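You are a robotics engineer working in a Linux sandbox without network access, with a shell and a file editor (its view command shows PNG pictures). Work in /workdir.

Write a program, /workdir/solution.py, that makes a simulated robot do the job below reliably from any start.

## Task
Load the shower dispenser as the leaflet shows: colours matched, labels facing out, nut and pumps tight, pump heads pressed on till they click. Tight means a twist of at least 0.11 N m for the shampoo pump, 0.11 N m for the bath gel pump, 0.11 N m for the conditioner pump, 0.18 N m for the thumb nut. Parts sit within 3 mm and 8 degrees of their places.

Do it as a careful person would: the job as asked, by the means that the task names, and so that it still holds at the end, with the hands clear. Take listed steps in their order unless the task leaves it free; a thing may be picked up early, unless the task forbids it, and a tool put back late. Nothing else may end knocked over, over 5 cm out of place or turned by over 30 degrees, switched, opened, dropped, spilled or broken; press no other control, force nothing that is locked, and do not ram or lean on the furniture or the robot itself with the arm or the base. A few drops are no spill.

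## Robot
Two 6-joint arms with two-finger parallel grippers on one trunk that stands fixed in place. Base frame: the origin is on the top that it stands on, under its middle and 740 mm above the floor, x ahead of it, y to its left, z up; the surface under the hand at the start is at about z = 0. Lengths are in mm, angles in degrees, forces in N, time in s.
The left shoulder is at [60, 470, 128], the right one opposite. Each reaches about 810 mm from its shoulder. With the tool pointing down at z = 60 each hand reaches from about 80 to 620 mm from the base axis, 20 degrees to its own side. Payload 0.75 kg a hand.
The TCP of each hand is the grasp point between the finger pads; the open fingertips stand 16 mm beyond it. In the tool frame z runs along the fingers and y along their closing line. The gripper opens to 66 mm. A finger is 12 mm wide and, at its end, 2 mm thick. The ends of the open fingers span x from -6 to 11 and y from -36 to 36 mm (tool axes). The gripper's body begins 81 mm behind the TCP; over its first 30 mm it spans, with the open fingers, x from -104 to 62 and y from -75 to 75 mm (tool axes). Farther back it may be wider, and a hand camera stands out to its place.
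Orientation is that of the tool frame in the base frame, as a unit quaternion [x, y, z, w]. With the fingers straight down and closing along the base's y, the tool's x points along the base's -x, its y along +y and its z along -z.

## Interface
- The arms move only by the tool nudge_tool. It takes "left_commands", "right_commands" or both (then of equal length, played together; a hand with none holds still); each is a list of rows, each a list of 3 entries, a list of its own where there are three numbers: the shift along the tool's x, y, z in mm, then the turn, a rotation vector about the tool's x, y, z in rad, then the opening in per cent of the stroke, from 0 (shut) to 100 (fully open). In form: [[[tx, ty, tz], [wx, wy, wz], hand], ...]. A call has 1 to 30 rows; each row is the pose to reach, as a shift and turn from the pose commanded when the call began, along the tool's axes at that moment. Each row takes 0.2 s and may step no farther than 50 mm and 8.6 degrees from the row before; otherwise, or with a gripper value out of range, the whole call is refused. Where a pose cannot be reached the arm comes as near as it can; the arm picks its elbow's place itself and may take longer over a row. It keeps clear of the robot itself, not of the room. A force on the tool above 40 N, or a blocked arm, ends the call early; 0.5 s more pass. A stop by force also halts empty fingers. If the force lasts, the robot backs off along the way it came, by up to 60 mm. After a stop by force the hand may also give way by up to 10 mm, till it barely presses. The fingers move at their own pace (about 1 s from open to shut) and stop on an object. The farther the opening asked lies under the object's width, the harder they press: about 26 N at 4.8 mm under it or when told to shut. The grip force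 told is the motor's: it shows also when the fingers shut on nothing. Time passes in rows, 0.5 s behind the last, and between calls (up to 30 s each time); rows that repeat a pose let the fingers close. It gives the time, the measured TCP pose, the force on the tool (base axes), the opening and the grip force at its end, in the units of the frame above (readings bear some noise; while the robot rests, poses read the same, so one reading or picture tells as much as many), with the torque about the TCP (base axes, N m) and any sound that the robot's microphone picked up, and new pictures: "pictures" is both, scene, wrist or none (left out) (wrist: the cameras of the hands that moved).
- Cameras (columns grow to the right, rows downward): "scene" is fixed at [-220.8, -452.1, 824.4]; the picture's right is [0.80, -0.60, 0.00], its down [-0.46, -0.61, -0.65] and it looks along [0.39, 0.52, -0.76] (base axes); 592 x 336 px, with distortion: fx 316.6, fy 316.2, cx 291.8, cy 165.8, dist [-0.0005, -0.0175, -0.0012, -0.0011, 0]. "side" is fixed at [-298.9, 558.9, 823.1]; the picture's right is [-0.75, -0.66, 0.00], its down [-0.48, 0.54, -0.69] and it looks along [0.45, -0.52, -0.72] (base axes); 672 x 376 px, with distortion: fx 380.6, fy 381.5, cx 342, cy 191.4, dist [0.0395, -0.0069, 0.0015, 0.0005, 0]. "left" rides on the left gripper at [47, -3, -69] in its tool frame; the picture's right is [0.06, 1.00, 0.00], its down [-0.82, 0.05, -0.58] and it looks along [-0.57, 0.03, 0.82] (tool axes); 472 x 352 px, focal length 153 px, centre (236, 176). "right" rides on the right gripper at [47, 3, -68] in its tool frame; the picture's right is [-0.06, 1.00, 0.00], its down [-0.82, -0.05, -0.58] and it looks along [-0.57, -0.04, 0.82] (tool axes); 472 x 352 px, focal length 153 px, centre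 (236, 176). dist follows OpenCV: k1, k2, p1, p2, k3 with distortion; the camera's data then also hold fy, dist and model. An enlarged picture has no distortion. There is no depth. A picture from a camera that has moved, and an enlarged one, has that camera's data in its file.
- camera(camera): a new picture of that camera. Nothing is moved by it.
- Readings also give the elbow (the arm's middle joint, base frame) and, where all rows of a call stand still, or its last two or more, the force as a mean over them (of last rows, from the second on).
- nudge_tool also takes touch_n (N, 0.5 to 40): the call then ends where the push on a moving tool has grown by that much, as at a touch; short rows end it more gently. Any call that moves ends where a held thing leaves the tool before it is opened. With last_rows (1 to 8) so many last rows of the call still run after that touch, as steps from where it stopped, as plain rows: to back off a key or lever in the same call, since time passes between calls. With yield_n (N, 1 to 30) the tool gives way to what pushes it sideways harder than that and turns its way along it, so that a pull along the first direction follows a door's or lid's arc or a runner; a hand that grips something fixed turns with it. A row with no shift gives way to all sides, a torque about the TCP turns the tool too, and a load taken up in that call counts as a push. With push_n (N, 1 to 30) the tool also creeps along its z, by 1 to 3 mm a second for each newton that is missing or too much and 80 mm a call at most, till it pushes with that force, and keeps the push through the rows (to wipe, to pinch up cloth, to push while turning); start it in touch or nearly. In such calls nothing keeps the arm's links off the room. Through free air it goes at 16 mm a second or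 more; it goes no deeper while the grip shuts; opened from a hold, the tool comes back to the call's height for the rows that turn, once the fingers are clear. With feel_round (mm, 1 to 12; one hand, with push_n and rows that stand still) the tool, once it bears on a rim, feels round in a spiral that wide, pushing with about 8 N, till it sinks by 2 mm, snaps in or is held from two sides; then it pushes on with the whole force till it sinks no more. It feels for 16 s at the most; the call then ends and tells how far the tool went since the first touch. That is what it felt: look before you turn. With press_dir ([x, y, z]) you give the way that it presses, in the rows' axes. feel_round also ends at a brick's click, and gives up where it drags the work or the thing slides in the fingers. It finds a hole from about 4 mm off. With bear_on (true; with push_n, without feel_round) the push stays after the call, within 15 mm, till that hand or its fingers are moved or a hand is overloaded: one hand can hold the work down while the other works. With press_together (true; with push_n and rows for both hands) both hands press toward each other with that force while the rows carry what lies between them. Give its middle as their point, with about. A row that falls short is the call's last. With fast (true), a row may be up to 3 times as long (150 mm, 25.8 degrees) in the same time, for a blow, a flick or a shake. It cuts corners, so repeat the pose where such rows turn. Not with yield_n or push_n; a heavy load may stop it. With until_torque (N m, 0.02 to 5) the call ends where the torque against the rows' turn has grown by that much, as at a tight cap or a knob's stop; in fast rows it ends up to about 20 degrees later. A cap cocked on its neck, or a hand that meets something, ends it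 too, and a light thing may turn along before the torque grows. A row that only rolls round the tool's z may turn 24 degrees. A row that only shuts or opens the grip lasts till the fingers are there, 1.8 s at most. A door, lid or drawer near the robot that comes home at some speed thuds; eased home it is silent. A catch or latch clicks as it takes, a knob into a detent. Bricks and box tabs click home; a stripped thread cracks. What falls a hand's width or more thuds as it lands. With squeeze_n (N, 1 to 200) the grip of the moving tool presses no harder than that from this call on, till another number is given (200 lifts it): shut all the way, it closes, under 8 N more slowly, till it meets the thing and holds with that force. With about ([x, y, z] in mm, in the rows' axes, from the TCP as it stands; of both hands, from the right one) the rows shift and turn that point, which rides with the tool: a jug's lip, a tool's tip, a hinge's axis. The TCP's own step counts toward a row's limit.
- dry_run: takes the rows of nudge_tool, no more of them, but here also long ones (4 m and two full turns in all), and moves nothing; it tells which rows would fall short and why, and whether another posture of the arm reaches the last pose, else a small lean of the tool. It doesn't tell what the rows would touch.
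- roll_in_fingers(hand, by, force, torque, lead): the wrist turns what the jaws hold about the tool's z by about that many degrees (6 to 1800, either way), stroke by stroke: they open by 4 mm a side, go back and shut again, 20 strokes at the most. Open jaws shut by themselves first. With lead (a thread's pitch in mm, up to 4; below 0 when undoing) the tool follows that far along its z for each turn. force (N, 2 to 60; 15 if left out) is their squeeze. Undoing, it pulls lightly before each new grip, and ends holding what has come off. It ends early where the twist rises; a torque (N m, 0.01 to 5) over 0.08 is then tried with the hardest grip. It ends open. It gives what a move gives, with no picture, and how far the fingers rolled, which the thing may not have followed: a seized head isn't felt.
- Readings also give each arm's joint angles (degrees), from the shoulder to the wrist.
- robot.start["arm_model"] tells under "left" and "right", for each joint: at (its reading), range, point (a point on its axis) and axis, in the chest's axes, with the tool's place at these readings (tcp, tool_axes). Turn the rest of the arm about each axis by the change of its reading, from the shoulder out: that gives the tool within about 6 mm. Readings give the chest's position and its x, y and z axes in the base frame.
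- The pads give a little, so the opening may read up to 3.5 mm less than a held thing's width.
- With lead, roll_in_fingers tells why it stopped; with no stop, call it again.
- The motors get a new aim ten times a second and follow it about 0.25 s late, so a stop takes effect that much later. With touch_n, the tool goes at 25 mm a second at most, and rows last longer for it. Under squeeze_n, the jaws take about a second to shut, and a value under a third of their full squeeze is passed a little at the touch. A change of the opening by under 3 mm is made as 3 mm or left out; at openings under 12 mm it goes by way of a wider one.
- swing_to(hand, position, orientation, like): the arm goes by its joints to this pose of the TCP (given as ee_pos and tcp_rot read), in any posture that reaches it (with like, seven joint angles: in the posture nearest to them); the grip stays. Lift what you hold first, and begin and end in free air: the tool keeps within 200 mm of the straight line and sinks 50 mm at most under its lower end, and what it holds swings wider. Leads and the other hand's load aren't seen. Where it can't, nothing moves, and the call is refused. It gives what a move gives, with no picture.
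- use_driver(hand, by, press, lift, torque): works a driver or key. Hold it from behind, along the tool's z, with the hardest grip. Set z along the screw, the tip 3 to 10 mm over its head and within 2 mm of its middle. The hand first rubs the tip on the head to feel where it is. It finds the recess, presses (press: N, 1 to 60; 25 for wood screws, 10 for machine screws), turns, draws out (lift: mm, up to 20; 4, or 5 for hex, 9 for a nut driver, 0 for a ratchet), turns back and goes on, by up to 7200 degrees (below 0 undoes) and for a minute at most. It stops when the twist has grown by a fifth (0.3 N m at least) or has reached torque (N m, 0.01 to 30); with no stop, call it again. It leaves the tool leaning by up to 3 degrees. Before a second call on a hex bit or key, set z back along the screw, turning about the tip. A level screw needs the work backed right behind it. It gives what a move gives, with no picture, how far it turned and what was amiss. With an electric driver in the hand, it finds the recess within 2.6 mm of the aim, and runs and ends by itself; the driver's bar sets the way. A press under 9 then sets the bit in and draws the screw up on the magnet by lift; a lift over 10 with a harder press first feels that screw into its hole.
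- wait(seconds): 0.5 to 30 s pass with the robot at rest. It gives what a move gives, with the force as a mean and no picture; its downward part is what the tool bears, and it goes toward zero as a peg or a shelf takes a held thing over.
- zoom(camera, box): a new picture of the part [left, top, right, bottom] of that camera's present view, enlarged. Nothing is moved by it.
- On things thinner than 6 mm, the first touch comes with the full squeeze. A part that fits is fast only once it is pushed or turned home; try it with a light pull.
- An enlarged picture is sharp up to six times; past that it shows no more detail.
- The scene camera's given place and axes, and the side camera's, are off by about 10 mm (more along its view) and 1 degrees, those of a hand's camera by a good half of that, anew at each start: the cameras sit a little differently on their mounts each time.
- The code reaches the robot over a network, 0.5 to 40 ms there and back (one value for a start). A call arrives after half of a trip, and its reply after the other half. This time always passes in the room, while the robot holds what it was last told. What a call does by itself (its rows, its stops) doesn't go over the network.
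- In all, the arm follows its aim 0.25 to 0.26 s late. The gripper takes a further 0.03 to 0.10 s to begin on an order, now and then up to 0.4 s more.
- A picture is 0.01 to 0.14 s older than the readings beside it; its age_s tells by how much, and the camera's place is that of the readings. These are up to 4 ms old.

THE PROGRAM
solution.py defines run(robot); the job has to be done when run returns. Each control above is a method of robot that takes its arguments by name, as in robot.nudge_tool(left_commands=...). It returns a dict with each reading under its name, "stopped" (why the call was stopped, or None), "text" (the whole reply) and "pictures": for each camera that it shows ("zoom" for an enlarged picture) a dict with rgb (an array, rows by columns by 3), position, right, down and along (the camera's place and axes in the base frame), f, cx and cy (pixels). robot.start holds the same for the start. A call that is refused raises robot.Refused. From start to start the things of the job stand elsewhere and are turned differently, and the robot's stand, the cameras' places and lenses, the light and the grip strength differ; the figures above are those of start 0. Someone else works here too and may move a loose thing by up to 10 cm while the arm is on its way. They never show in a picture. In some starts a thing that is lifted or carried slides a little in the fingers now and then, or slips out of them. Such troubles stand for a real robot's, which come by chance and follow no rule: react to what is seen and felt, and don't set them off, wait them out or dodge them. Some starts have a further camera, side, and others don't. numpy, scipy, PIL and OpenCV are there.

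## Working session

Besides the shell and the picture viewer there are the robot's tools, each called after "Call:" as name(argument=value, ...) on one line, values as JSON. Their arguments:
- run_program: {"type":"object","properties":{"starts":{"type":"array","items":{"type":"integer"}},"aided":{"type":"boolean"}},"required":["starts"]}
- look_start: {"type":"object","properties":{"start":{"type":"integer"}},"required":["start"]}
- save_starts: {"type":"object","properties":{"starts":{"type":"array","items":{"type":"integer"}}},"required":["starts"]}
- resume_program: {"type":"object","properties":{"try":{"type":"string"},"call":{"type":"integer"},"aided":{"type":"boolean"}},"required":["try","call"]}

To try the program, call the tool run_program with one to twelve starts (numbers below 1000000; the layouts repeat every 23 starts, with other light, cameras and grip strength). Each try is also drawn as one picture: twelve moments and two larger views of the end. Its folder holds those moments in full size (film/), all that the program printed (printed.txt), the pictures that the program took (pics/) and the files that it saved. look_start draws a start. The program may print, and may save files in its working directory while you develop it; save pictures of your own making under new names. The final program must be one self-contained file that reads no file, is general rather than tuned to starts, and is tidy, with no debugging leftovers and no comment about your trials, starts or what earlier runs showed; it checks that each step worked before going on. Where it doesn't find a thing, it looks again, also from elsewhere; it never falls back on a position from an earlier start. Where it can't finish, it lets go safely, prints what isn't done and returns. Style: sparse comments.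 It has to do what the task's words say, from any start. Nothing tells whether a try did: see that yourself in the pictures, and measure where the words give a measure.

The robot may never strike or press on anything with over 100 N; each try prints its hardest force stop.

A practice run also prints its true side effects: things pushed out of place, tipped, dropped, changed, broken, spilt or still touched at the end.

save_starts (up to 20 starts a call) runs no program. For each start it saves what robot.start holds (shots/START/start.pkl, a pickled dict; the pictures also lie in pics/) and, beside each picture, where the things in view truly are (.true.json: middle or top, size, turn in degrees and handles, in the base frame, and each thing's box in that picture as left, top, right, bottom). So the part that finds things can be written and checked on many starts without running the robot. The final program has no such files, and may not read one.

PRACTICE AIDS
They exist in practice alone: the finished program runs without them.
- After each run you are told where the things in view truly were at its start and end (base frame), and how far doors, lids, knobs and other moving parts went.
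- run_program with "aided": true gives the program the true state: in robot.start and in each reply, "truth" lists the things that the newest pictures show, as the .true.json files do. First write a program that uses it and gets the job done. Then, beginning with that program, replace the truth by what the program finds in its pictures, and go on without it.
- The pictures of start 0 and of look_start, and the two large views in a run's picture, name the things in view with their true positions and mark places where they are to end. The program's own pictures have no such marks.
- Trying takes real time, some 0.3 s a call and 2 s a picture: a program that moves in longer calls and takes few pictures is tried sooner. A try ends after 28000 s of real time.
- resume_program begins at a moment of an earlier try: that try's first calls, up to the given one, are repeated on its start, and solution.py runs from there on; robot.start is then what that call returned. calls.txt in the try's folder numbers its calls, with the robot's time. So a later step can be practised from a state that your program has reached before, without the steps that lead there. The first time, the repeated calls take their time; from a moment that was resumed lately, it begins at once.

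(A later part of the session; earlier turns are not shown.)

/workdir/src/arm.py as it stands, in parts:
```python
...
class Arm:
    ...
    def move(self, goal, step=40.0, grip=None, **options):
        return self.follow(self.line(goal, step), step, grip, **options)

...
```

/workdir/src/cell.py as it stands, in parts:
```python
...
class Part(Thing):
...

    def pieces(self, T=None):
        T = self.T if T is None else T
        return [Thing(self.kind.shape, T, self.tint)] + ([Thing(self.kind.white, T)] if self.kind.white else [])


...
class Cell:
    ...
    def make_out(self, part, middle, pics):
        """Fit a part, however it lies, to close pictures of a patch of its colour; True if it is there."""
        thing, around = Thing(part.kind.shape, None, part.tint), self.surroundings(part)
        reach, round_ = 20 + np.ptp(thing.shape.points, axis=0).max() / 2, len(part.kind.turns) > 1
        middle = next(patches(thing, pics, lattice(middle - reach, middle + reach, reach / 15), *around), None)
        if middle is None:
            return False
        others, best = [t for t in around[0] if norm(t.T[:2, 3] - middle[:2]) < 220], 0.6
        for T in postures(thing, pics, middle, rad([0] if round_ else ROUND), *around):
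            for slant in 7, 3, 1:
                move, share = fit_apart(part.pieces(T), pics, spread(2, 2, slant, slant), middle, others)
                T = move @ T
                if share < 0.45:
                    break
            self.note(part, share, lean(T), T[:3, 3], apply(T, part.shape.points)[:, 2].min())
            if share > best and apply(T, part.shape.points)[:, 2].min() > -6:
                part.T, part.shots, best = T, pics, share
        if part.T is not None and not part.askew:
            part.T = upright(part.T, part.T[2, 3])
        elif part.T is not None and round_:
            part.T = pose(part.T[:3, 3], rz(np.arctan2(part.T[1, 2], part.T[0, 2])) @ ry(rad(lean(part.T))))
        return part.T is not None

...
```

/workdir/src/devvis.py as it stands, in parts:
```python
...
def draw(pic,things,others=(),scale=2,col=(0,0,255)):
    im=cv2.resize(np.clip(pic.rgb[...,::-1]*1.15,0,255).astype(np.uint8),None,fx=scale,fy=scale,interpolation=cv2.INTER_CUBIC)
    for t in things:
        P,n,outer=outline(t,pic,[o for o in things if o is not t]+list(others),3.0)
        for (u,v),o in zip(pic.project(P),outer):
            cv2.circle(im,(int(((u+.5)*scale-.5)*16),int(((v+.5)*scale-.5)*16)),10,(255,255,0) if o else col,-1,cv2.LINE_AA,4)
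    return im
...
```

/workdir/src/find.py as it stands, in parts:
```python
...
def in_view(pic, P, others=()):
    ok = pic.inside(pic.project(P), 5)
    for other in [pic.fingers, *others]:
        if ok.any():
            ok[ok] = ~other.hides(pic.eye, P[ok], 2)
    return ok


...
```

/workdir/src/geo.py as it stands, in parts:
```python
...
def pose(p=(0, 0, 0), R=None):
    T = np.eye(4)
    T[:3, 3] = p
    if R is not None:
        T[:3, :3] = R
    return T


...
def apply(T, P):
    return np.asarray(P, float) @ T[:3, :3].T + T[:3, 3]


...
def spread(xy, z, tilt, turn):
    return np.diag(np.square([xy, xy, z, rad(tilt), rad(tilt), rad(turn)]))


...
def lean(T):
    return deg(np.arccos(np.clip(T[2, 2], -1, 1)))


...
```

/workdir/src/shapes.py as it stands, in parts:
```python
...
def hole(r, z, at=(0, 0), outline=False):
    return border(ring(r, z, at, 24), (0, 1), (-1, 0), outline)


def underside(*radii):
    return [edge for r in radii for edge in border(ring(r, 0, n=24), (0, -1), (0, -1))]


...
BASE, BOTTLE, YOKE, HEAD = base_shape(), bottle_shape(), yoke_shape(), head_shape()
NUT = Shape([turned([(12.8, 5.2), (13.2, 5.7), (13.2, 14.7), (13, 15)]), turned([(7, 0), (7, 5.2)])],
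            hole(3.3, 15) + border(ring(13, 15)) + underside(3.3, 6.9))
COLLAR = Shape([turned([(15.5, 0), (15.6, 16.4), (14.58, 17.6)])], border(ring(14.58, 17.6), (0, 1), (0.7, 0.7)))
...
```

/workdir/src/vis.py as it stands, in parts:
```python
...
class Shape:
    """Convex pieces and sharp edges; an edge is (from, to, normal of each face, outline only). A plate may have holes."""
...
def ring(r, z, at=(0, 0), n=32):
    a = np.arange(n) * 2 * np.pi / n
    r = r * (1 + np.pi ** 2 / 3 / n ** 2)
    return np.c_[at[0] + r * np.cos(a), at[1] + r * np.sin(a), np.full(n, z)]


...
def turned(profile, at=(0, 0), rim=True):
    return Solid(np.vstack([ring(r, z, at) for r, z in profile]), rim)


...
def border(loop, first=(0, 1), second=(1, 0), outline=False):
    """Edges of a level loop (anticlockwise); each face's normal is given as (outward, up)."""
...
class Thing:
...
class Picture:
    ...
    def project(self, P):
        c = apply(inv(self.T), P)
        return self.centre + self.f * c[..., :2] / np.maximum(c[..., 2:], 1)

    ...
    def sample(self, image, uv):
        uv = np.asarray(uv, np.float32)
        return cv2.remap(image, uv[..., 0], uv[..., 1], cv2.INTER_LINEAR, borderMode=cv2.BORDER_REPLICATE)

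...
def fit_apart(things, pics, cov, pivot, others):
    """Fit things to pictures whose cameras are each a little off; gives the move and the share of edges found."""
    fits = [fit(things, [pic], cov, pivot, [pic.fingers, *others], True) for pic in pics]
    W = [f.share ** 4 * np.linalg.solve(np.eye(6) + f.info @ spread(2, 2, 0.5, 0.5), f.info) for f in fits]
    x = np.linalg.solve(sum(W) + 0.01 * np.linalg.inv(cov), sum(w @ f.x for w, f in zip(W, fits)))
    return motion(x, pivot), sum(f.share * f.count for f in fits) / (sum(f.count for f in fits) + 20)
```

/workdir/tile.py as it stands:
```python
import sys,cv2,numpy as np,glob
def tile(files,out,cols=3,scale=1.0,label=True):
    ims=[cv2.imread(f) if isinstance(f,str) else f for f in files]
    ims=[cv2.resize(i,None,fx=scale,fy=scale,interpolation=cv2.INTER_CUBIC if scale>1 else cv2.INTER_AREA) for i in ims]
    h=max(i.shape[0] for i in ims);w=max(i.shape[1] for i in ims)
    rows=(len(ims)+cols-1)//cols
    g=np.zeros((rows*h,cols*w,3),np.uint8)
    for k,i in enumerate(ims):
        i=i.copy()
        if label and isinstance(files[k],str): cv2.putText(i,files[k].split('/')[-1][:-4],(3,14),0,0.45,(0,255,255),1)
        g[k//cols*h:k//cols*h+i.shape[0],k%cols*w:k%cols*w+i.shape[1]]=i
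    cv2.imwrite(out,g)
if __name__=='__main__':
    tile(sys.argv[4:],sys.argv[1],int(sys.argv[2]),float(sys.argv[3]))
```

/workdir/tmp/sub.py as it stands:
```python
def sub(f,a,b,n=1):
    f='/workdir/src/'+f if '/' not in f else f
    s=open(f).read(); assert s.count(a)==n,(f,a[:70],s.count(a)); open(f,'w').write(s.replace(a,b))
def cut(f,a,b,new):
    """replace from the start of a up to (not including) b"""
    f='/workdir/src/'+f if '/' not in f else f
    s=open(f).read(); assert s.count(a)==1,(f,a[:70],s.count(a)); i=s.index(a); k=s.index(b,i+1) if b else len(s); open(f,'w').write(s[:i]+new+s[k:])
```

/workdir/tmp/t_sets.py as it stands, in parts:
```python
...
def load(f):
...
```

View /workdir/tmp/a.png

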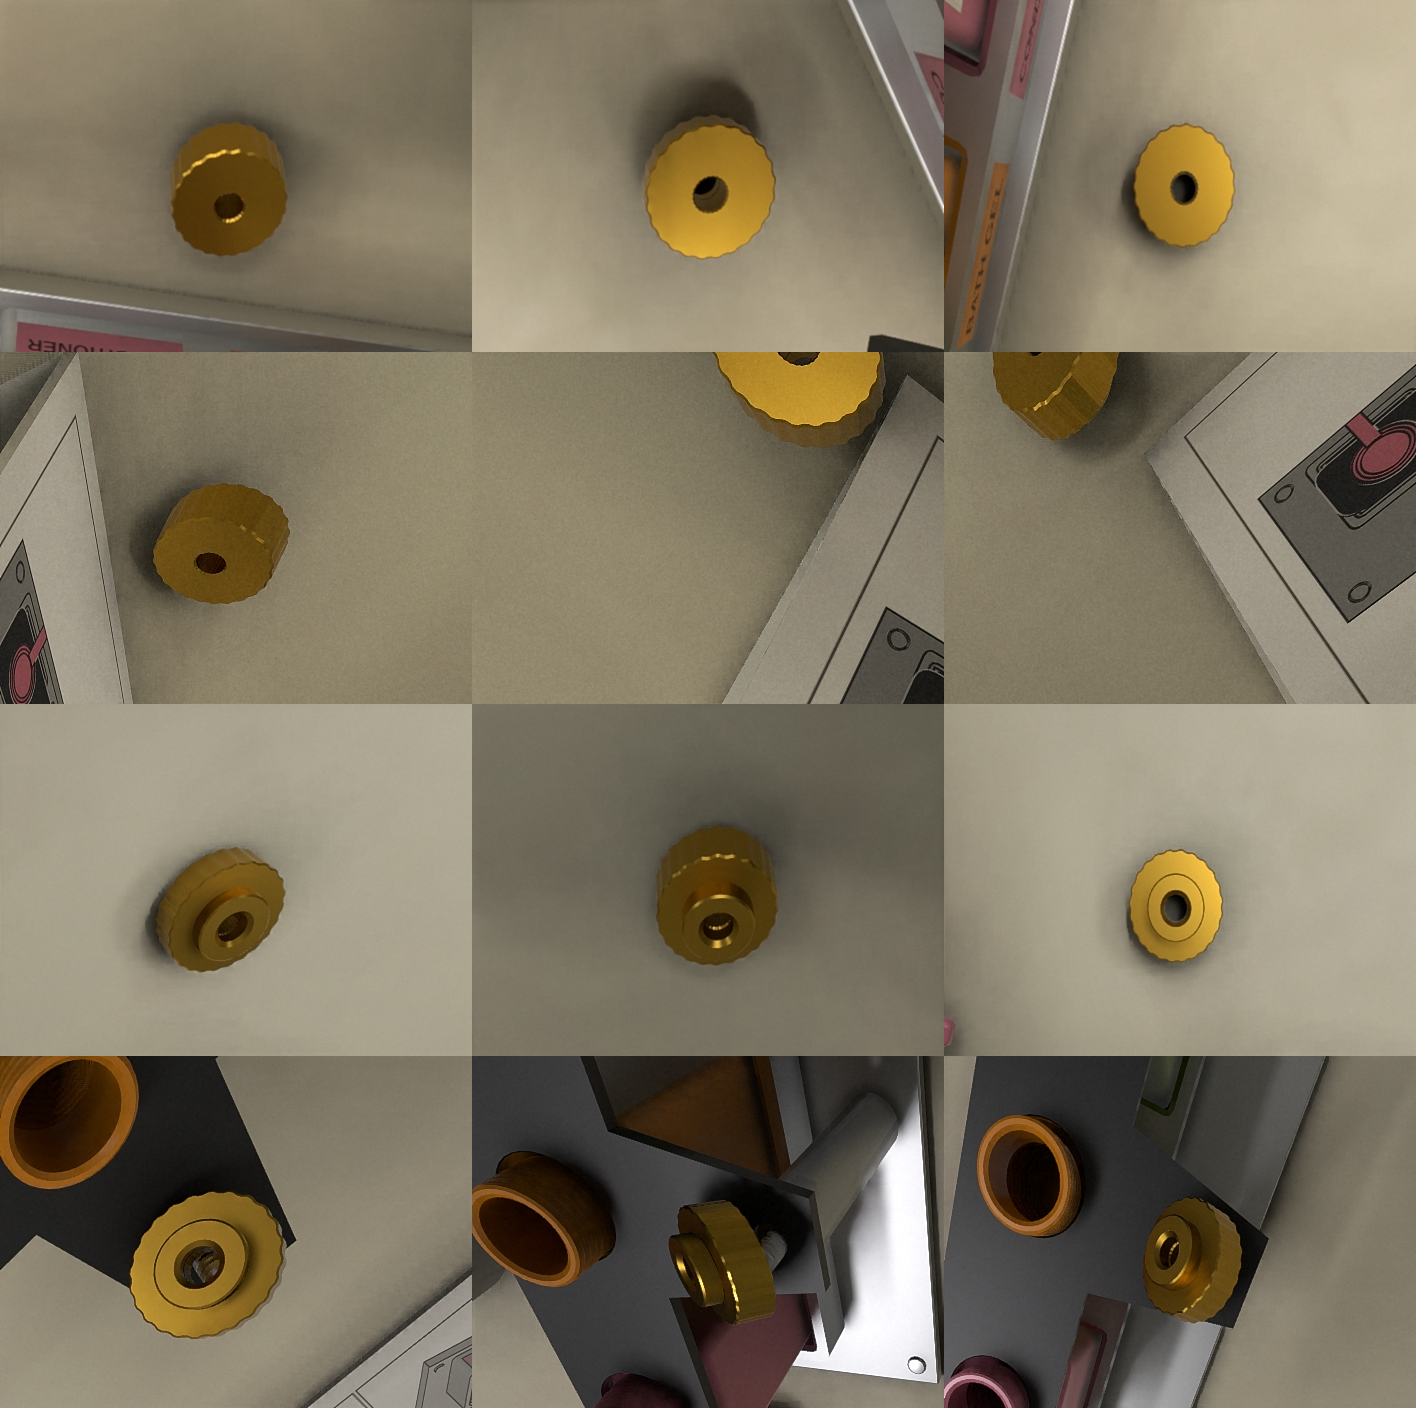

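```bash
cd /workdir; cat > tmp/t_hub.py <<'E'
import sys; sys.path[:0]=['/workdir/tmp']
from t_sets import *
def rough(T,pic,others):
    P=apply(T,np.stack([ring(r,15,n=24) for r in np.arange(5,11,0.25)],1))
    if T[:3,2]@(pic.eye-T[:3,3])<0.4*norm(pic.eye-T[:3,3]): return None
    P=P[in_view(pic,P[:,0],others)&in_view(pic,P[:,-1],others)]
    if len(P)<6: return None
    g=pic.sample(np.log(cv2.GaussianBlur(pic.rgb[...,0],(0,0),0.8)+20),pic.project(P))
    d=abs(g[:,4:]+g[:,:-4]-2*g[:,2:-2]).max(1)
    return np.percentile(d,[25,50,75]).round(3)
np.set_printoptions(precision=3)
if __name__=='__main__':
  for f in sorted(glob.glob('runs/*/sets/*.pkl')):
    d=pickle.load(open(f,'rb'))
    if not(d['key'][0]=='nut' and d['step']<6): continue
    j,part,pics,d=load(f); print(f,d['truth']); part.T=None
    def note(p,share,*a):
        T=sys._getframe(1).f_locals['T']; print('   %.2f lean %.0f low %.1f'%(share,lean(T),a[-1]),[rough(T,q,[]) for q in pics])
    j.note=note
    j.make_out(part,(d['low']+d['high'])/2,pics)
E
python tmp/t_hub.py
```

```text
runs/044_start4/sets/007.pkl {'c': [79.0, -78.0, 8.0], 'tilt': 0, 'yaw': 26.0, 'z': [0.0, 15.0]}
   0.50 lean 178 low 5.9 [None, None, None]
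   0.92 lean 0 low 1.4 [array([0.012, 0.015, 0.02 ]), array([0.012, 0.015, 0.027]), array([0.007, 0.008, 0.01 ])]
   0.44 lean 141 low 1.3 [None, None, None]
   0.92 lean 1 low 1.4 [array([0.012, 0.015, 0.021]), array([0.013, 0.015, 0.025]), array([0.007, 0.009, 0.009])]
   0.44 lean 143 low -1.4 [None, None, None]
   0.93 lean 0 low 1.5 [array([0.013, 0.015, 0.02 ]), array([0.015, 0.019, 0.031]), array([0.006, 0.008, 0.009])]
runs/045_start4/sets/004.pkl {'c': [87.0, -86.0, 8.0], 'tilt': 0, 'yaw': 41.0, 'z': [0.0, 15.0]}
   0.49 lean 174 low 3.2 [None, None, None]
   0.43 lean 146 low -2.3 [None, None, None]
   0.87 lean 2 low 0.0 [array([0.01 , 0.014, 0.022]), array([0.009, 0.011, 0.014]), array([0.007, 0.008, 0.009])]
   0.87 lean 3 low -0.1 [array([0.012, 0.016, 0.025]), array([0.009, 0.011, 0.015]), array([0.007, 0.008, 0.009])]
   0.88 lean 3 low 0.1 [array([0.012, 0.014, 0.019]), array([0.009, 0.01 , 0.015]), array([0.007, 0.008, 0.009])]
   0.47 lean 142 low -4.8 [None, None, None]
runs/047_start23/sets/002.pkl {'c': [317.0, -15.0, 11.0], 'tilt': 43, 'yaw': 51.0, 'z': [-8.0, 29.0]}
   0.29 lean 32 low -4.1 [array([0.015, 0.027, 0.032]), array([0.022, 0.026, 0.035]), array([0.05 , 0.169, 0.439])]
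   0.19 lean 46 low -13.4 [None, array([0.029, 0.033, 0.173]), array([0.036, 0.044, 0.066])]
   0.26 lean 80 low -13.7 [None, None, None]
   0.18 lean 126 low -14.5 [None, None, None]
   0.19 lean 54 low -12.4 [None, array([0.042, 0.305, 0.437]), array([0.054, 0.064, 0.079])]
   0.24 lean 136 low -11.6 [None, None, None]
runs/047_start23/sets/004.pkl {'c': [317.0, -15.0, 11.0], 'tilt': 43, 'yaw': 51.0, 'z': [-8.0, 29.0]}
   0.21 lean 105 low 116.1 [None, None, None]
   0.15 lean 98 low 104.4 [None, None, None]
   0.20 lean 70 low 112.0 [None, None, None]
   0.15 lean 88 low 117.3 [None, None, None]
   0.08 lean 120 low 105.8 [None, None, None]
   0.12 lean 72 low 111.3 [None, None, None]
runs/047_start23/sets/005.pkl {'c': [317.0, -15.0, 11.0], 'tilt': 43, 'yaw': 51.0, 'z': [-8.0, 29.0]}
runs/047_start23/sets/007.pkl {'c': [317.0, -15.0, 11.0], 'tilt': 43, 'yaw': 51.0, 'z': [-8.0, 29.0]}
runs/047_start23/sets/008.pkl {'c': [317.0, -15.0, 11.0], 'tilt': 43, 'yaw': 51.0, 'z': [-8.0, 29.0]}
   0.89 lean 42 low 2.5 [array([0.03 , 0.04 , 0.051]), array([0.026, 0.031, 0.041]), array([0.028, 0.035, 0.043])]
   0.52 lean 139 low 1.5 [None, None, None]
   0.50 lean 133 low 1.8 [None, None, None]
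   0.46 lean 157 low 2.3 [None, None, None]
   0.91 lean 42 low 2.8 [array([0.025, 0.043, 0.047]), array([0.025, 0.032, 0.042]), array([0.03 , 0.036, 0.043])]
   0.89 lean 42 low 2.4 [array([0.033, 0.042, 0.051]), array([0.022, 0.025, 0.033]), array([0.028, 0.039, 0.045])]
runs/050_start52/sets/002.pkl {'c': [40.0, -119.0, 8.0], 'tilt': 180, 'yaw': 93.0, 'z': [0.0, 15.0]}
   0.91 lean 1 low -4.5 [array([0.114, 0.17 , 0.299]), array([0.155, 0.267, 0.371]), array([0.273, 0.362, 0.407])]
   0.67 lean 179 low 1.1 [None, None, None]
   0.50 lean 140 low -7.5 [None, None, None]
   0.61 lean 38 low -8.6 [array([0.071, 0.117, 0.166]), array([0.12 , 0.166, 0.387]), array([0.293, 0.367, 0.388])]
   0.49 lean 144 low -7.8 [None, None, None]
   0.91 lean 1 low -4.5 [array([0.095, 0.169, 0.261]), array([0.137, 0.219, 0.379]), array([0.293, 0.37 , 0.423])]
runs/050_start52/sets/004.pkl {'c': [203.0, 50.0, 132.0], 'tilt': 136, 'yaw': 189.0, 'z': [115.0, 149.0]}
   0.70 lean 138 low 118.6 [None, None, None]
   0.80 lean 41 low 119.2 [array([0.577, 0.708, 0.843]), None, array([0.136, 0.203, 0.338])]
   0.72 lean 138 low 118.5 [None, None, None]
   0.43 lean 125 low 115.5 [None, None, None]
   0.69 lean 45 low 119.9 [array([0.591, 0.756, 0.836]), None, array([0.135, 0.212, 0.382])]
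   0.54 lean 47 low 114.0 [array([0.47 , 0.731, 0.826]), array([0.039, 0.065, 0.207]), array([0.075, 0.11 , 0.191])]
runs/050_start52/sets/006.pkl {'c': [204.0, 50.0, 132.0], 'tilt': 136, 'yaw': 192.0, 'z': [115.0, 149.0]}
   0.69 lean 137 low 118.7 [None, None, None]
   0.81 lean 42 low 119.0 [array([0.692, 0.775, 0.933]), None, array([0.136, 0.189, 0.342])]
   0.63 lean 126 low 118.5 [None, None, None]
   0.53 lean 49 low 113.9 [array([0.531, 0.707, 0.949]), array([0.038, 0.077, 0.226]), array([0.047, 0.078, 0.167])]
   0.69 lean 139 low 117.9 [None, None, None]
   0.71 lean 137 low 118.1 [None, None, None]
runs/050_start52/sets/008.pkl {'c': [211.0, 50.0, 126.0], 'tilt': 180, 'yaw': 0.0, 'z': [118.0, 133.0]}
   0.59 lean 174 low 118.3 [None, None, None]
   0.84 lean 1 low 114.4 [array([0.208, 0.272, 0.355]), array([0.492, 0.648, 0.8  ]), array([0.273, 0.382, 0.505])]
   0.42 lean 140 low 108.9 [None, None, None]
   0.46 lean 40 low 109.6 [array([0.086, 0.181, 0.4  ]), array([0.362, 0.57 , 0.697]), array([0.276, 0.391, 0.569])]
   0.45 lean 144 low 112.9 [None, None, None]
   0.51 lean 149 low 110.4 [None, None, None]
runs/050_start52/sets/010.pkl {'c': [212.0, 50.0, 126.0], 'tilt': 180, 'yaw': 1.0, 'z': [118.0, 133.0]}
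   0.65 lean 174 low 118.2 [None, None, None]
   0.46 lean 139 low 108.9 [None, None, None]
   0.87 lean 1 low 114.4 [array([0.252, 0.298, 0.43 ]), array([0.538, 0.666, 0.891]), array([0.283, 0.346, 0.509])]
   0.53 lean 40 low 109.8 [array([0.092, 0.185, 0.596]), array([0.29 , 0.628, 0.71 ]), array([0.234, 0.338, 0.471])]
   0.47 lean 145 low 111.4 [None, None, None]
   0.86 lean 1 low 114.3 [array([0.217, 0.276, 0.375]), array([0.522, 0.632, 0.848]), array([0.26 , 0.376, 0.491])]
runs/050_start52/sets/012.pkl {'c': [166.0, 51.0, 147.0], 'tilt': 180, 'yaw': 22.0, 'z': [139.0, 154.0]}
   0.54 lean 176 low 140.6 [None, None, None]
   0.46 lean 148 low 132.2 [None, None, None]
   0.83 lean 1 low 135.9 [array([0.239, 0.31 , 0.385]), array([0.457, 0.558, 0.767]), array([0.287, 0.392, 0.472])]
   0.43 lean 144 low 132.0 [None, None, None]
   0.46 lean 33 low 129.7 [array([0.136, 0.552, 1.045]), array([0.155, 0.488, 0.694]), array([0.328, 0.431, 0.51 ])]
   0.53 lean 148 low 132.8 [None, None, None]
```

```bash
cd /workdir; cat > tmp/t_hub2.py <<'E'
import sys; sys.path[:0]=['/workdir/tmp']
from t_sets import *
from tile import tile
sys.path[:0]=['.']
FLIP=pose([0,0,20.2],rx(np.pi))
def nut(hub,inner,outer,extra): return Shape([turned([(12.8, 5.2), (13.2, 5.7), (13.2, 14.7), (13, 15)]), turned([(hub, 0), (hub, 5.2)])], hole(3.3, 15) + border(ring(13, 15)) + underside(inner,outer)+extra)
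data=[]
for n in 2,4,8,12:
    j,part,pics,d=load(f'runs/050_start52/sets/{n:03d}.pkl'); part.T=None
    j.make_out(part,(d['low']+d['high'])/2,pics); data.append((j,part,pics,part.T@FLIP))
ims=[]
for hub,inner,outer in [(7,3.3,6.9),(7,4,6.9),(7.3,4,7.2),(7.5,4,7.2),(7.5,4.2,7.2),(7.5,3.8,7.2),(7.7,4,7.2),(7.5,4,7.0),(7.5,4,7.4)]:
    S=nut(hub,inner,outer,[]); out=[]
    for j,part,pics,T in data:
        fs=[fit([Thing(S,T,'brass')],[p],spread(2,2,1,1),apply(T,[0,0,8]),[p.fingers],True) for p in pics]
        out.append([round(f.share,2) for f in fs])
        if (hub,inner,outer)==(7.5,4,7.2) and len(out)<3:
            for p,f in zip(pics,fs):
                im=draw(p,[Thing(S,f.move@T,'brass')],[p.fingers],3); c=(p.project(apply(T,[0,0,8]))*3).astype(int)
                im=cv2.copyMakeBorder(im,240,240,240,240,0); ims.append(im[c[1]:c[1]+480,c[0]:c[0]+480])
    print(hub,inner,outer,out,np.mean(out).round(3))
cv2.imwrite('tmp/a.png',np.vstack([np.hstack(ims[:3]),np.hstack(ims[3:])]))
E
PYTHONPATH=. python tmp/t_hub2.py
```

```text
Traceback (most recent call last):
  File "/workdir/tmp/t_hub2.py", line 2, in <module>
    from t_sets import *
  File "/workdir/tmp/t_sets.py", line 2, in <module>
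    from job import *
  File "/workdir/src/job.py", line 1, in <module>
    from cell import *
  File "/workdir/src/cell.py", line 1, in <module>
    from find import *
  File "/workdir/src/find.py", line 1, in <module>
    from calib import *
  File "/workdir/src/calib.py", line 1, in <module>
    from arm import *
  File "/workdir/src/arm.py", line 1, in <module>
    from shapes import *
  File "/workdir/src/shapes.py", line 1, in <module>
    from vis import *
  File "/workdir/src/vis.py", line 1, in <module>
    from geo import *
  File "/workdir/src/geo.py", line 6, in <module>
    import cv2
ModuleNotFoundError: No module named 'cv2'
```

View /workdir/tmp/a.png

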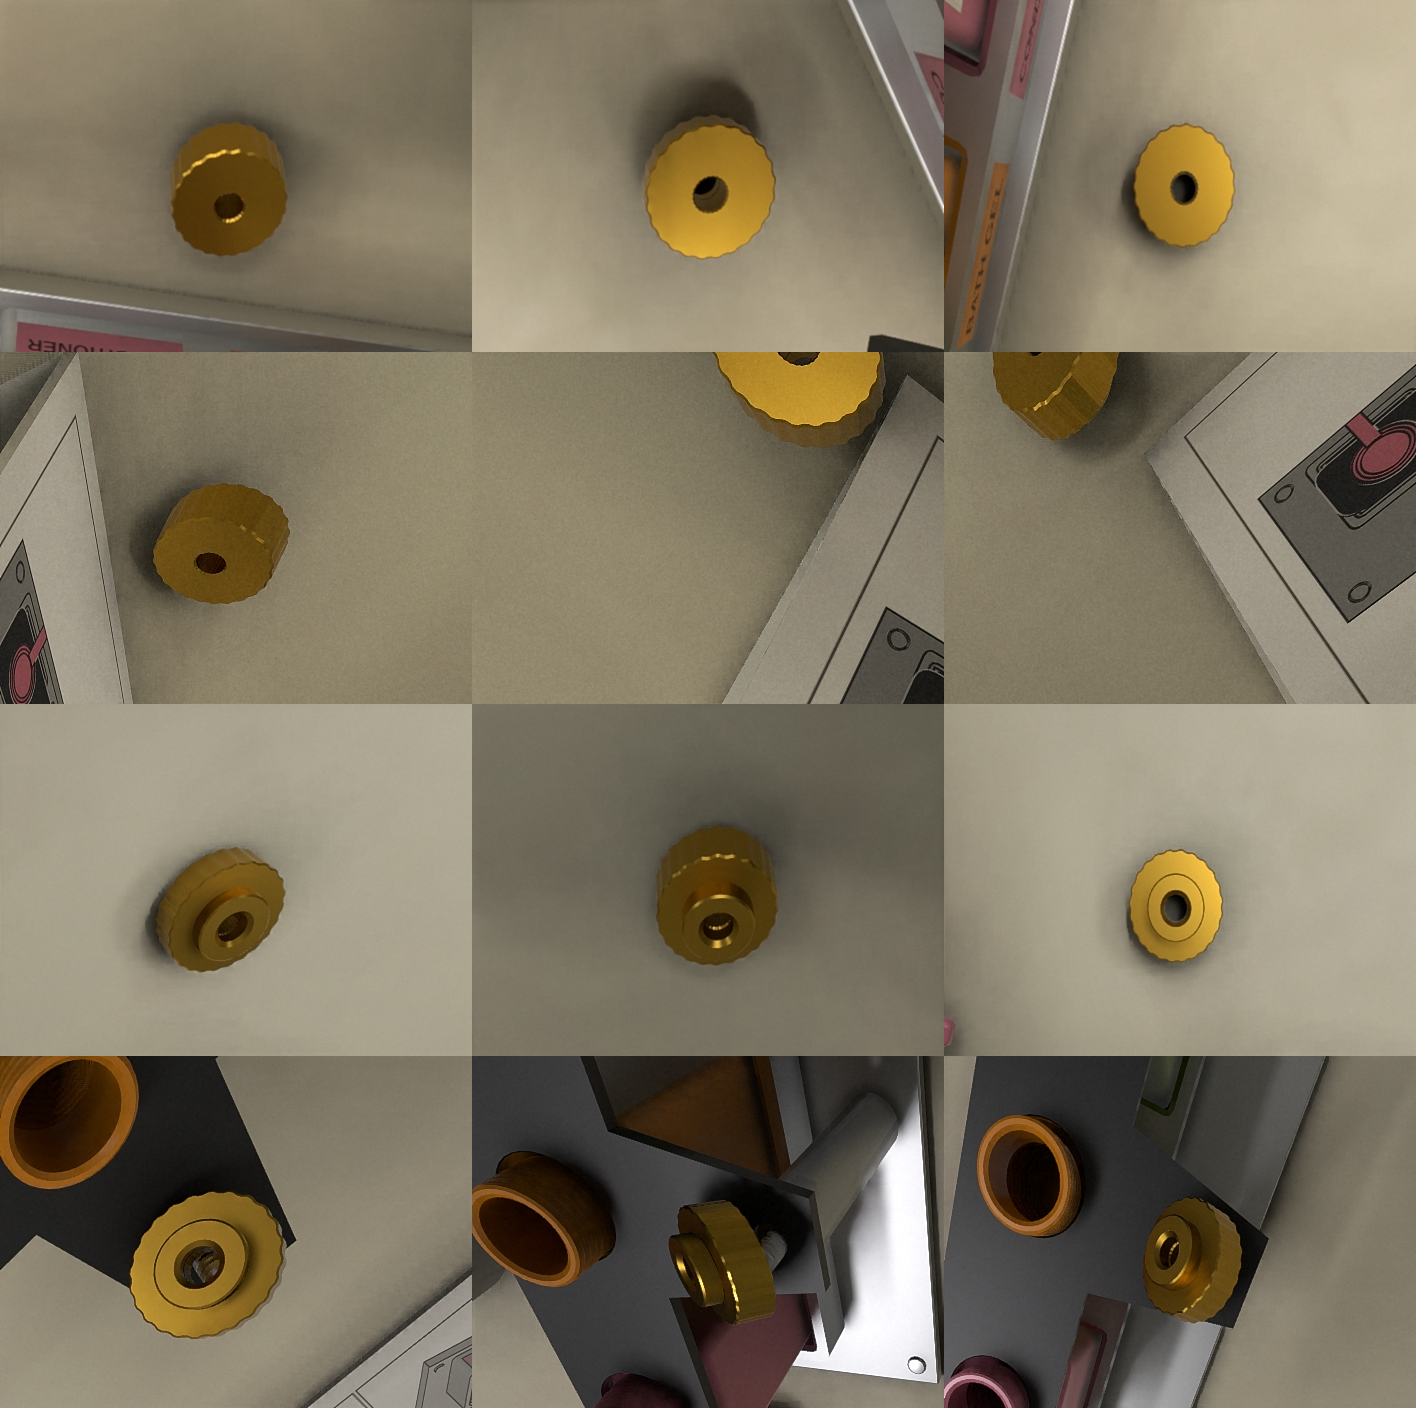

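```bash
cd /workdir; sed -i '/^from tile/d' tmp/t_hub2.py; python tmp/t_hub2.py
```

```text
7 3.3 6.9 [[0.69, 0.63, 0.68], [0.61, 0.82, 0.76], [0.43, 0.72, 0.67], [0.5, 0.54, 0.65]] 0.642
7 4 6.9 [[0.72, 0.69, 0.74], [0.65, 0.81, 0.8], [0.47, 0.74, 0.68], [0.53, 0.62, 0.69]] 0.678
7.3 4 7.2 [[0.89, 0.83, 0.98], [0.71, 0.88, 0.88], [0.6, 0.9, 0.87], [0.62, 0.75, 0.88]] 0.816
7.5 4 7.2 [[0.89, 0.86, 0.99], [0.73, 0.86, 0.91], [0.6, 0.9, 0.82], [0.65, 0.77, 0.85]] 0.819
7.5 4.2 7.2 [[0.89, 0.89, 0.99], [0.79, 0.87, 0.9], [0.65, 0.9, 0.88], [0.67, 0.78, 0.89]] 0.842
7.5 3.8 7.2 [[0.85, 0.82, 0.93], [0.76, 0.84, 0.88], [0.58, 0.85, 0.78], [0.59, 0.74, 0.79]] 0.784
7.7 4 7.2 [[0.89, 0.87, 0.96], [0.78, 0.85, 0.92], [0.63, 0.91, 0.81], [0.66, 0.78, 0.86]] 0.827
7.5 4 7.0 [[0.82, 0.77, 0.79], [0.7, 0.85, 0.85], [0.57, 0.83, 0.75], [0.57, 0.73, 0.8]] 0.753
7.5 4 7.4 [[0.91, 0.87, 1.0], [0.83, 0.86, 0.92], [0.66, 0.91, 0.96], [0.68, 0.79, 0.92]] 0.859
```

View /workdir/tmp/a.png

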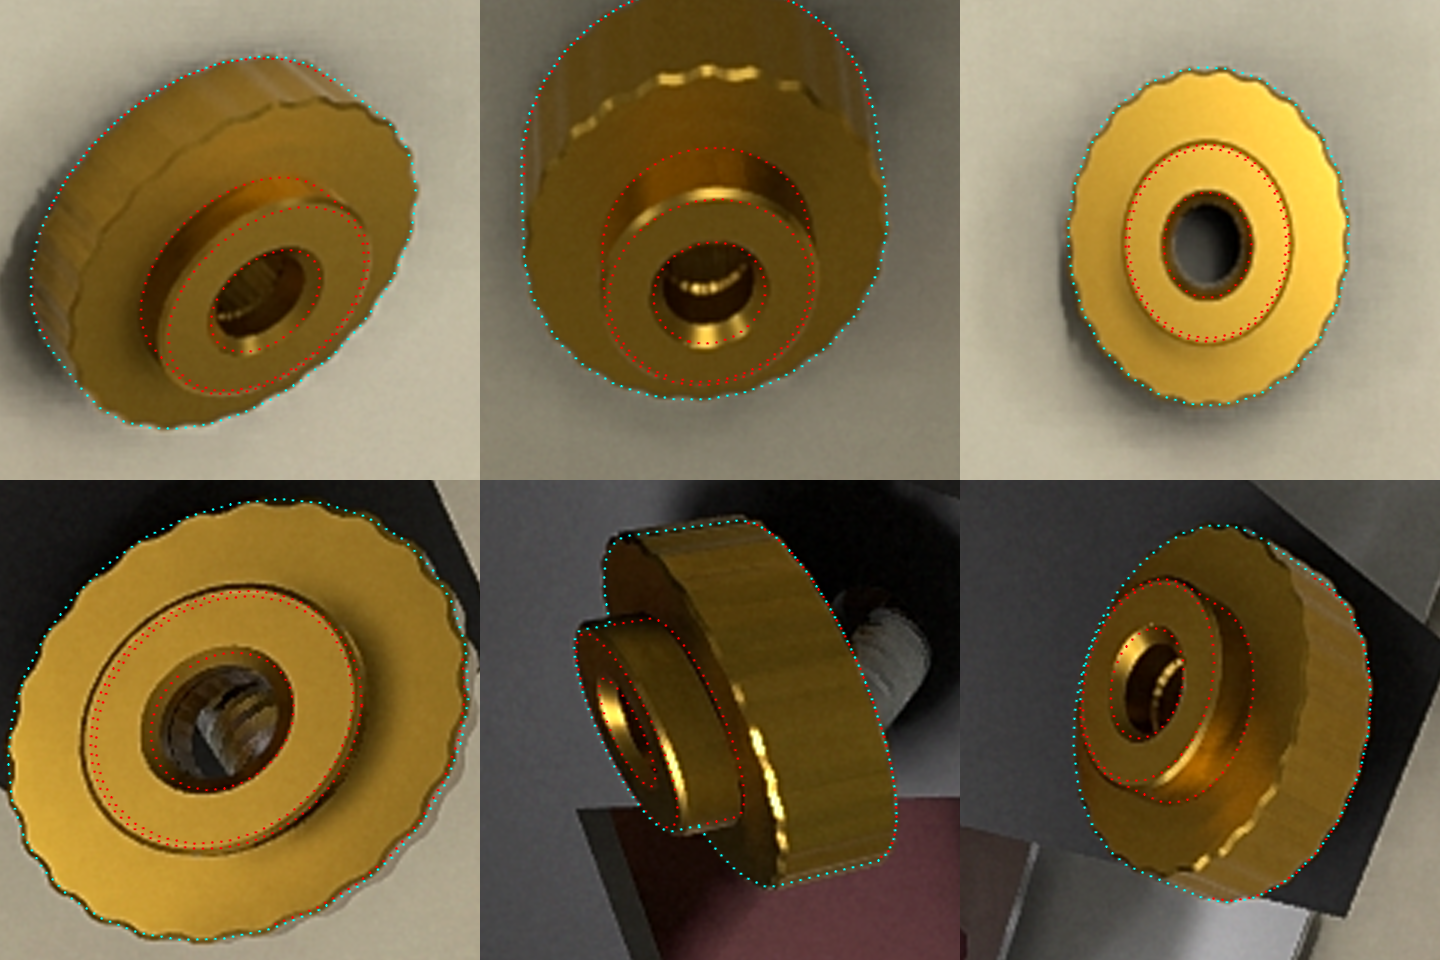

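```bash
cd /workdir; cat > tmp/e20.py <<'E'
import sys; sys.path[:0]=['tmp']
from sub import *
sub('shapes.py',"turned([(7, 0), (7, 5.2)])],\n            hole(3.3, 15) + border(ring(13, 15)) + underside(3.3, 6.9))","turned([(7.5, 0), (7.9, 0.4), (7.9, 5.2)])],\n            hole(3.3, 15) + border(ring(13, 15)) + underside(4.3, 7.5))")
sub('cell.py','''    def pieces(self, T=None):''','''    def shows_hub(self, T, pics, others):
        """A nut's outline fits either way up; this tells rings on what should be its plain face."""
        lines, ripples = apply(T, np.stack([ring(r, 15, n=24) for r in np.arange(5, 11, 0.25)], 1)), []
        for pic in pics:
            P = lines[in_view(pic, lines[:, 0], others) & in_view(pic, lines[:, -1], others)]
            if self.sort == 'nut' and len(P) and T[:3, 2] @ (pic.eye - T[:3, 3]) > 0.4 * norm(pic.eye - T[:3, 3]):
                light = pic.sample(np.log(cv2.GaussianBlur(pic.rgb[..., 0], (0, 0), 0.8) + 20), pic.project(P))
                ripples += list(abs(light[:, 4:] + light[:, :-4] - 2 * light[:, 2:-2]).max(1))
        return len(ripples) > 5 and np.median(ripples) > 0.1

    def pieces(self, T=None):''')
sub('cell.py','''            for slant in 7, 3, 1:
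                move, share = fit_apart(part.pieces(T), pics, spread(2, 2, slant, slant), middle, others)
                T = move @ T
                if share < 0.45:
                    break
''','''            for slant in 7, 3, 1:
                if slant == 1 and part.shows_hub(T, pics, others):
                    T = T @ pose([0, 0, 20.2], rx(np.pi))
                move, share = fit_apart(part.pieces(T), pics, spread(2, 2, slant, slant), middle, others)
                T = move @ T
                if share < 0.45:
                    break
''')
E
python tmp/e20.py; python tmp/t_hub.py | sed 's/\[array.*//; s/\[None.*//' | awk '/runs/{printf "\n%s\n",$0; next}{printf "%s;",$0}' | sed 's/   */ /g'
```

```text
runs/044_start4/sets/007.pkl {'c': [79.0, -78.0, 8.0], 'tilt': 0, 'yaw': 26.0, 'z': [0.0, 15.0]}
 0.50 lean 179 low 6.6 ; 0.93 lean 0 low 1.5 ; 0.45 lean 144 low 3.2 ; 0.45 lean 142 low 1.7 ; 0.42 lean 139 low 0.6 ; 0.92 lean 0 low 1.4 ;
runs/045_start4/sets/004.pkl {'c': [87.0, -86.0, 8.0], 'tilt': 0, 'yaw': 41.0, 'z': [0.0, 15.0]}
 0.46 lean 174 low 3.2 ; 0.45 lean 145 low -0.4 ; 0.47 lean 138 low 0.5 ; 0.46 lean 146 low -1.4 ; 0.87 lean 2 low 0.1 ; 0.88 lean 2 low -0.1 ;
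runs/047_start23/sets/002.pkl {'c': [317.0, -15.0, 11.0], 'tilt': 43, 'yaw': 51.0, 'z': [-8.0, 29.0]}
 0.29 lean 32 low -4.6 ; 0.22 lean 39 low -9.5 ; 0.11 lean 76 low -11.5 ; 0.18 lean 118 low -12.1 ; 0.20 lean 53 low -11.8 ; 0.17 lean 154 low -12.6 ;
runs/047_start23/sets/004.pkl {'c': [317.0, -15.0, 11.0], 'tilt': 43, 'yaw': 51.0, 'z': [-8.0, 29.0]}
 0.30 lean 109 low 104.9 ; 0.18 lean 67 low 112.5 ; 0.16 lean 71 low 112.6 ; 0.17 lean 91 low 117.3 ; 0.23 lean 100 low 107.4 ; 0.09 lean 124 low 106.1 ;
runs/047_start23/sets/005.pkl {'c': [317.0, -15.0, 11.0], 'tilt': 43, 'yaw': 51.0, 'z': [-8.0, 29.0]}

runs/047_start23/sets/007.pkl {'c': [317.0, -15.0, 11.0], 'tilt': 43, 'yaw': 51.0, 'z': [-8.0, 29.0]}

runs/047_start23/sets/008.pkl {'c': [317.0, -15.0, 11.0], 'tilt': 43, 'yaw': 51.0, 'z': [-8.0, 29.0]}
 0.90 lean 42 low 1.6 ; 0.49 lean 140 low 1.0 ; 0.45 lean 135 low 0.3 ; 0.44 lean 164 low 1.1 ; 0.49 lean 11 low -3.0 ; 0.44 lean 150 low 0.3 ;
runs/050_start52/sets/002.pkl {'c': [40.0, -119.0, 8.0], 'tilt': 180, 'yaw': 93.0, 'z': [0.0, 15.0]}
 0.91 lean 180 low 1.0 ; 0.91 lean 180 low 0.9 ; 0.52 lean 138 low -5.8 ; 0.51 lean 140 low -6.4 ; 0.50 lean 160 low -5.8 ; 0.48 lean 144 low -5.5 ;
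runs/050_start52/sets/004.pkl {'c': [203.0, 50.0, 132.0], 'tilt': 136, 'yaw': 189.0, 'z': [115.0, 149.0]}
 0.89 lean 137 low 118.7 ; 0.89 lean 138 low 118.6 ; 0.89 lean 137 low 118.7 ; 0.89 lean 137 low 118.7 ; 0.89 lean 137 low 118.8 ; 0.43 lean 145 low 114.9 ;
runs/050_start52/sets/006.pkl {'c': [204.0, 50.0, 132.0], 'tilt': 136, 'yaw': 192.0, 'z': [115.0, 149.0]}
 0.88 lean 137 low 118.2 ; 0.88 lean 137 low 118.3 ; 0.89 lean 137 low 118.3 ; 0.87 lean 137 low 118.3 ; 0.88 lean 137 low 118.1 ; 0.89 lean 137 low 118.3 ;
runs/050_start52/sets/008.pkl {'c': [211.0, 50.0, 126.0], 'tilt': 180, 'yaw': 0.0, 'z': [118.0, 133.0]}
 0.83 lean 180 low 119.3 ; 0.46 lean 142 low 110.7 ; 0.82 lean 180 low 119.3 ; 0.47 lean 141 low 115.5 ; 0.45 lean 140 low 113.6 ; 0.53 lean 147 low 112.1 ;
runs/050_start52/sets/010.pkl {'c': [212.0, 50.0, 126.0], 'tilt': 180, 'yaw': 1.0, 'z': [118.0, 133.0]}
 0.86 lean 180 low 119.5 ; 0.46 lean 141 low 113.9 ; 0.44 lean 140 low 113.4 ; 0.86 lean 180 low 119.4 ; 0.49 lean 140 low 115.7 ; 0.57 lean 145 low 112.1 ;
runs/050_start52/sets/012.pkl {'c': [166.0, 51.0, 147.0], 'tilt': 180, 'yaw': 22.0, 'z': [139.0, 154.0]}
 0.46 lean 145 low 134.4 ; 0.78 lean 180 low 140.8 ; 0.78 lean 180 low 140.7 ; 0.47 lean 143 low 132.7 ; 0.54 lean 145 low 132.8 ; 0.44 lean 149 low 131.8 ;
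```

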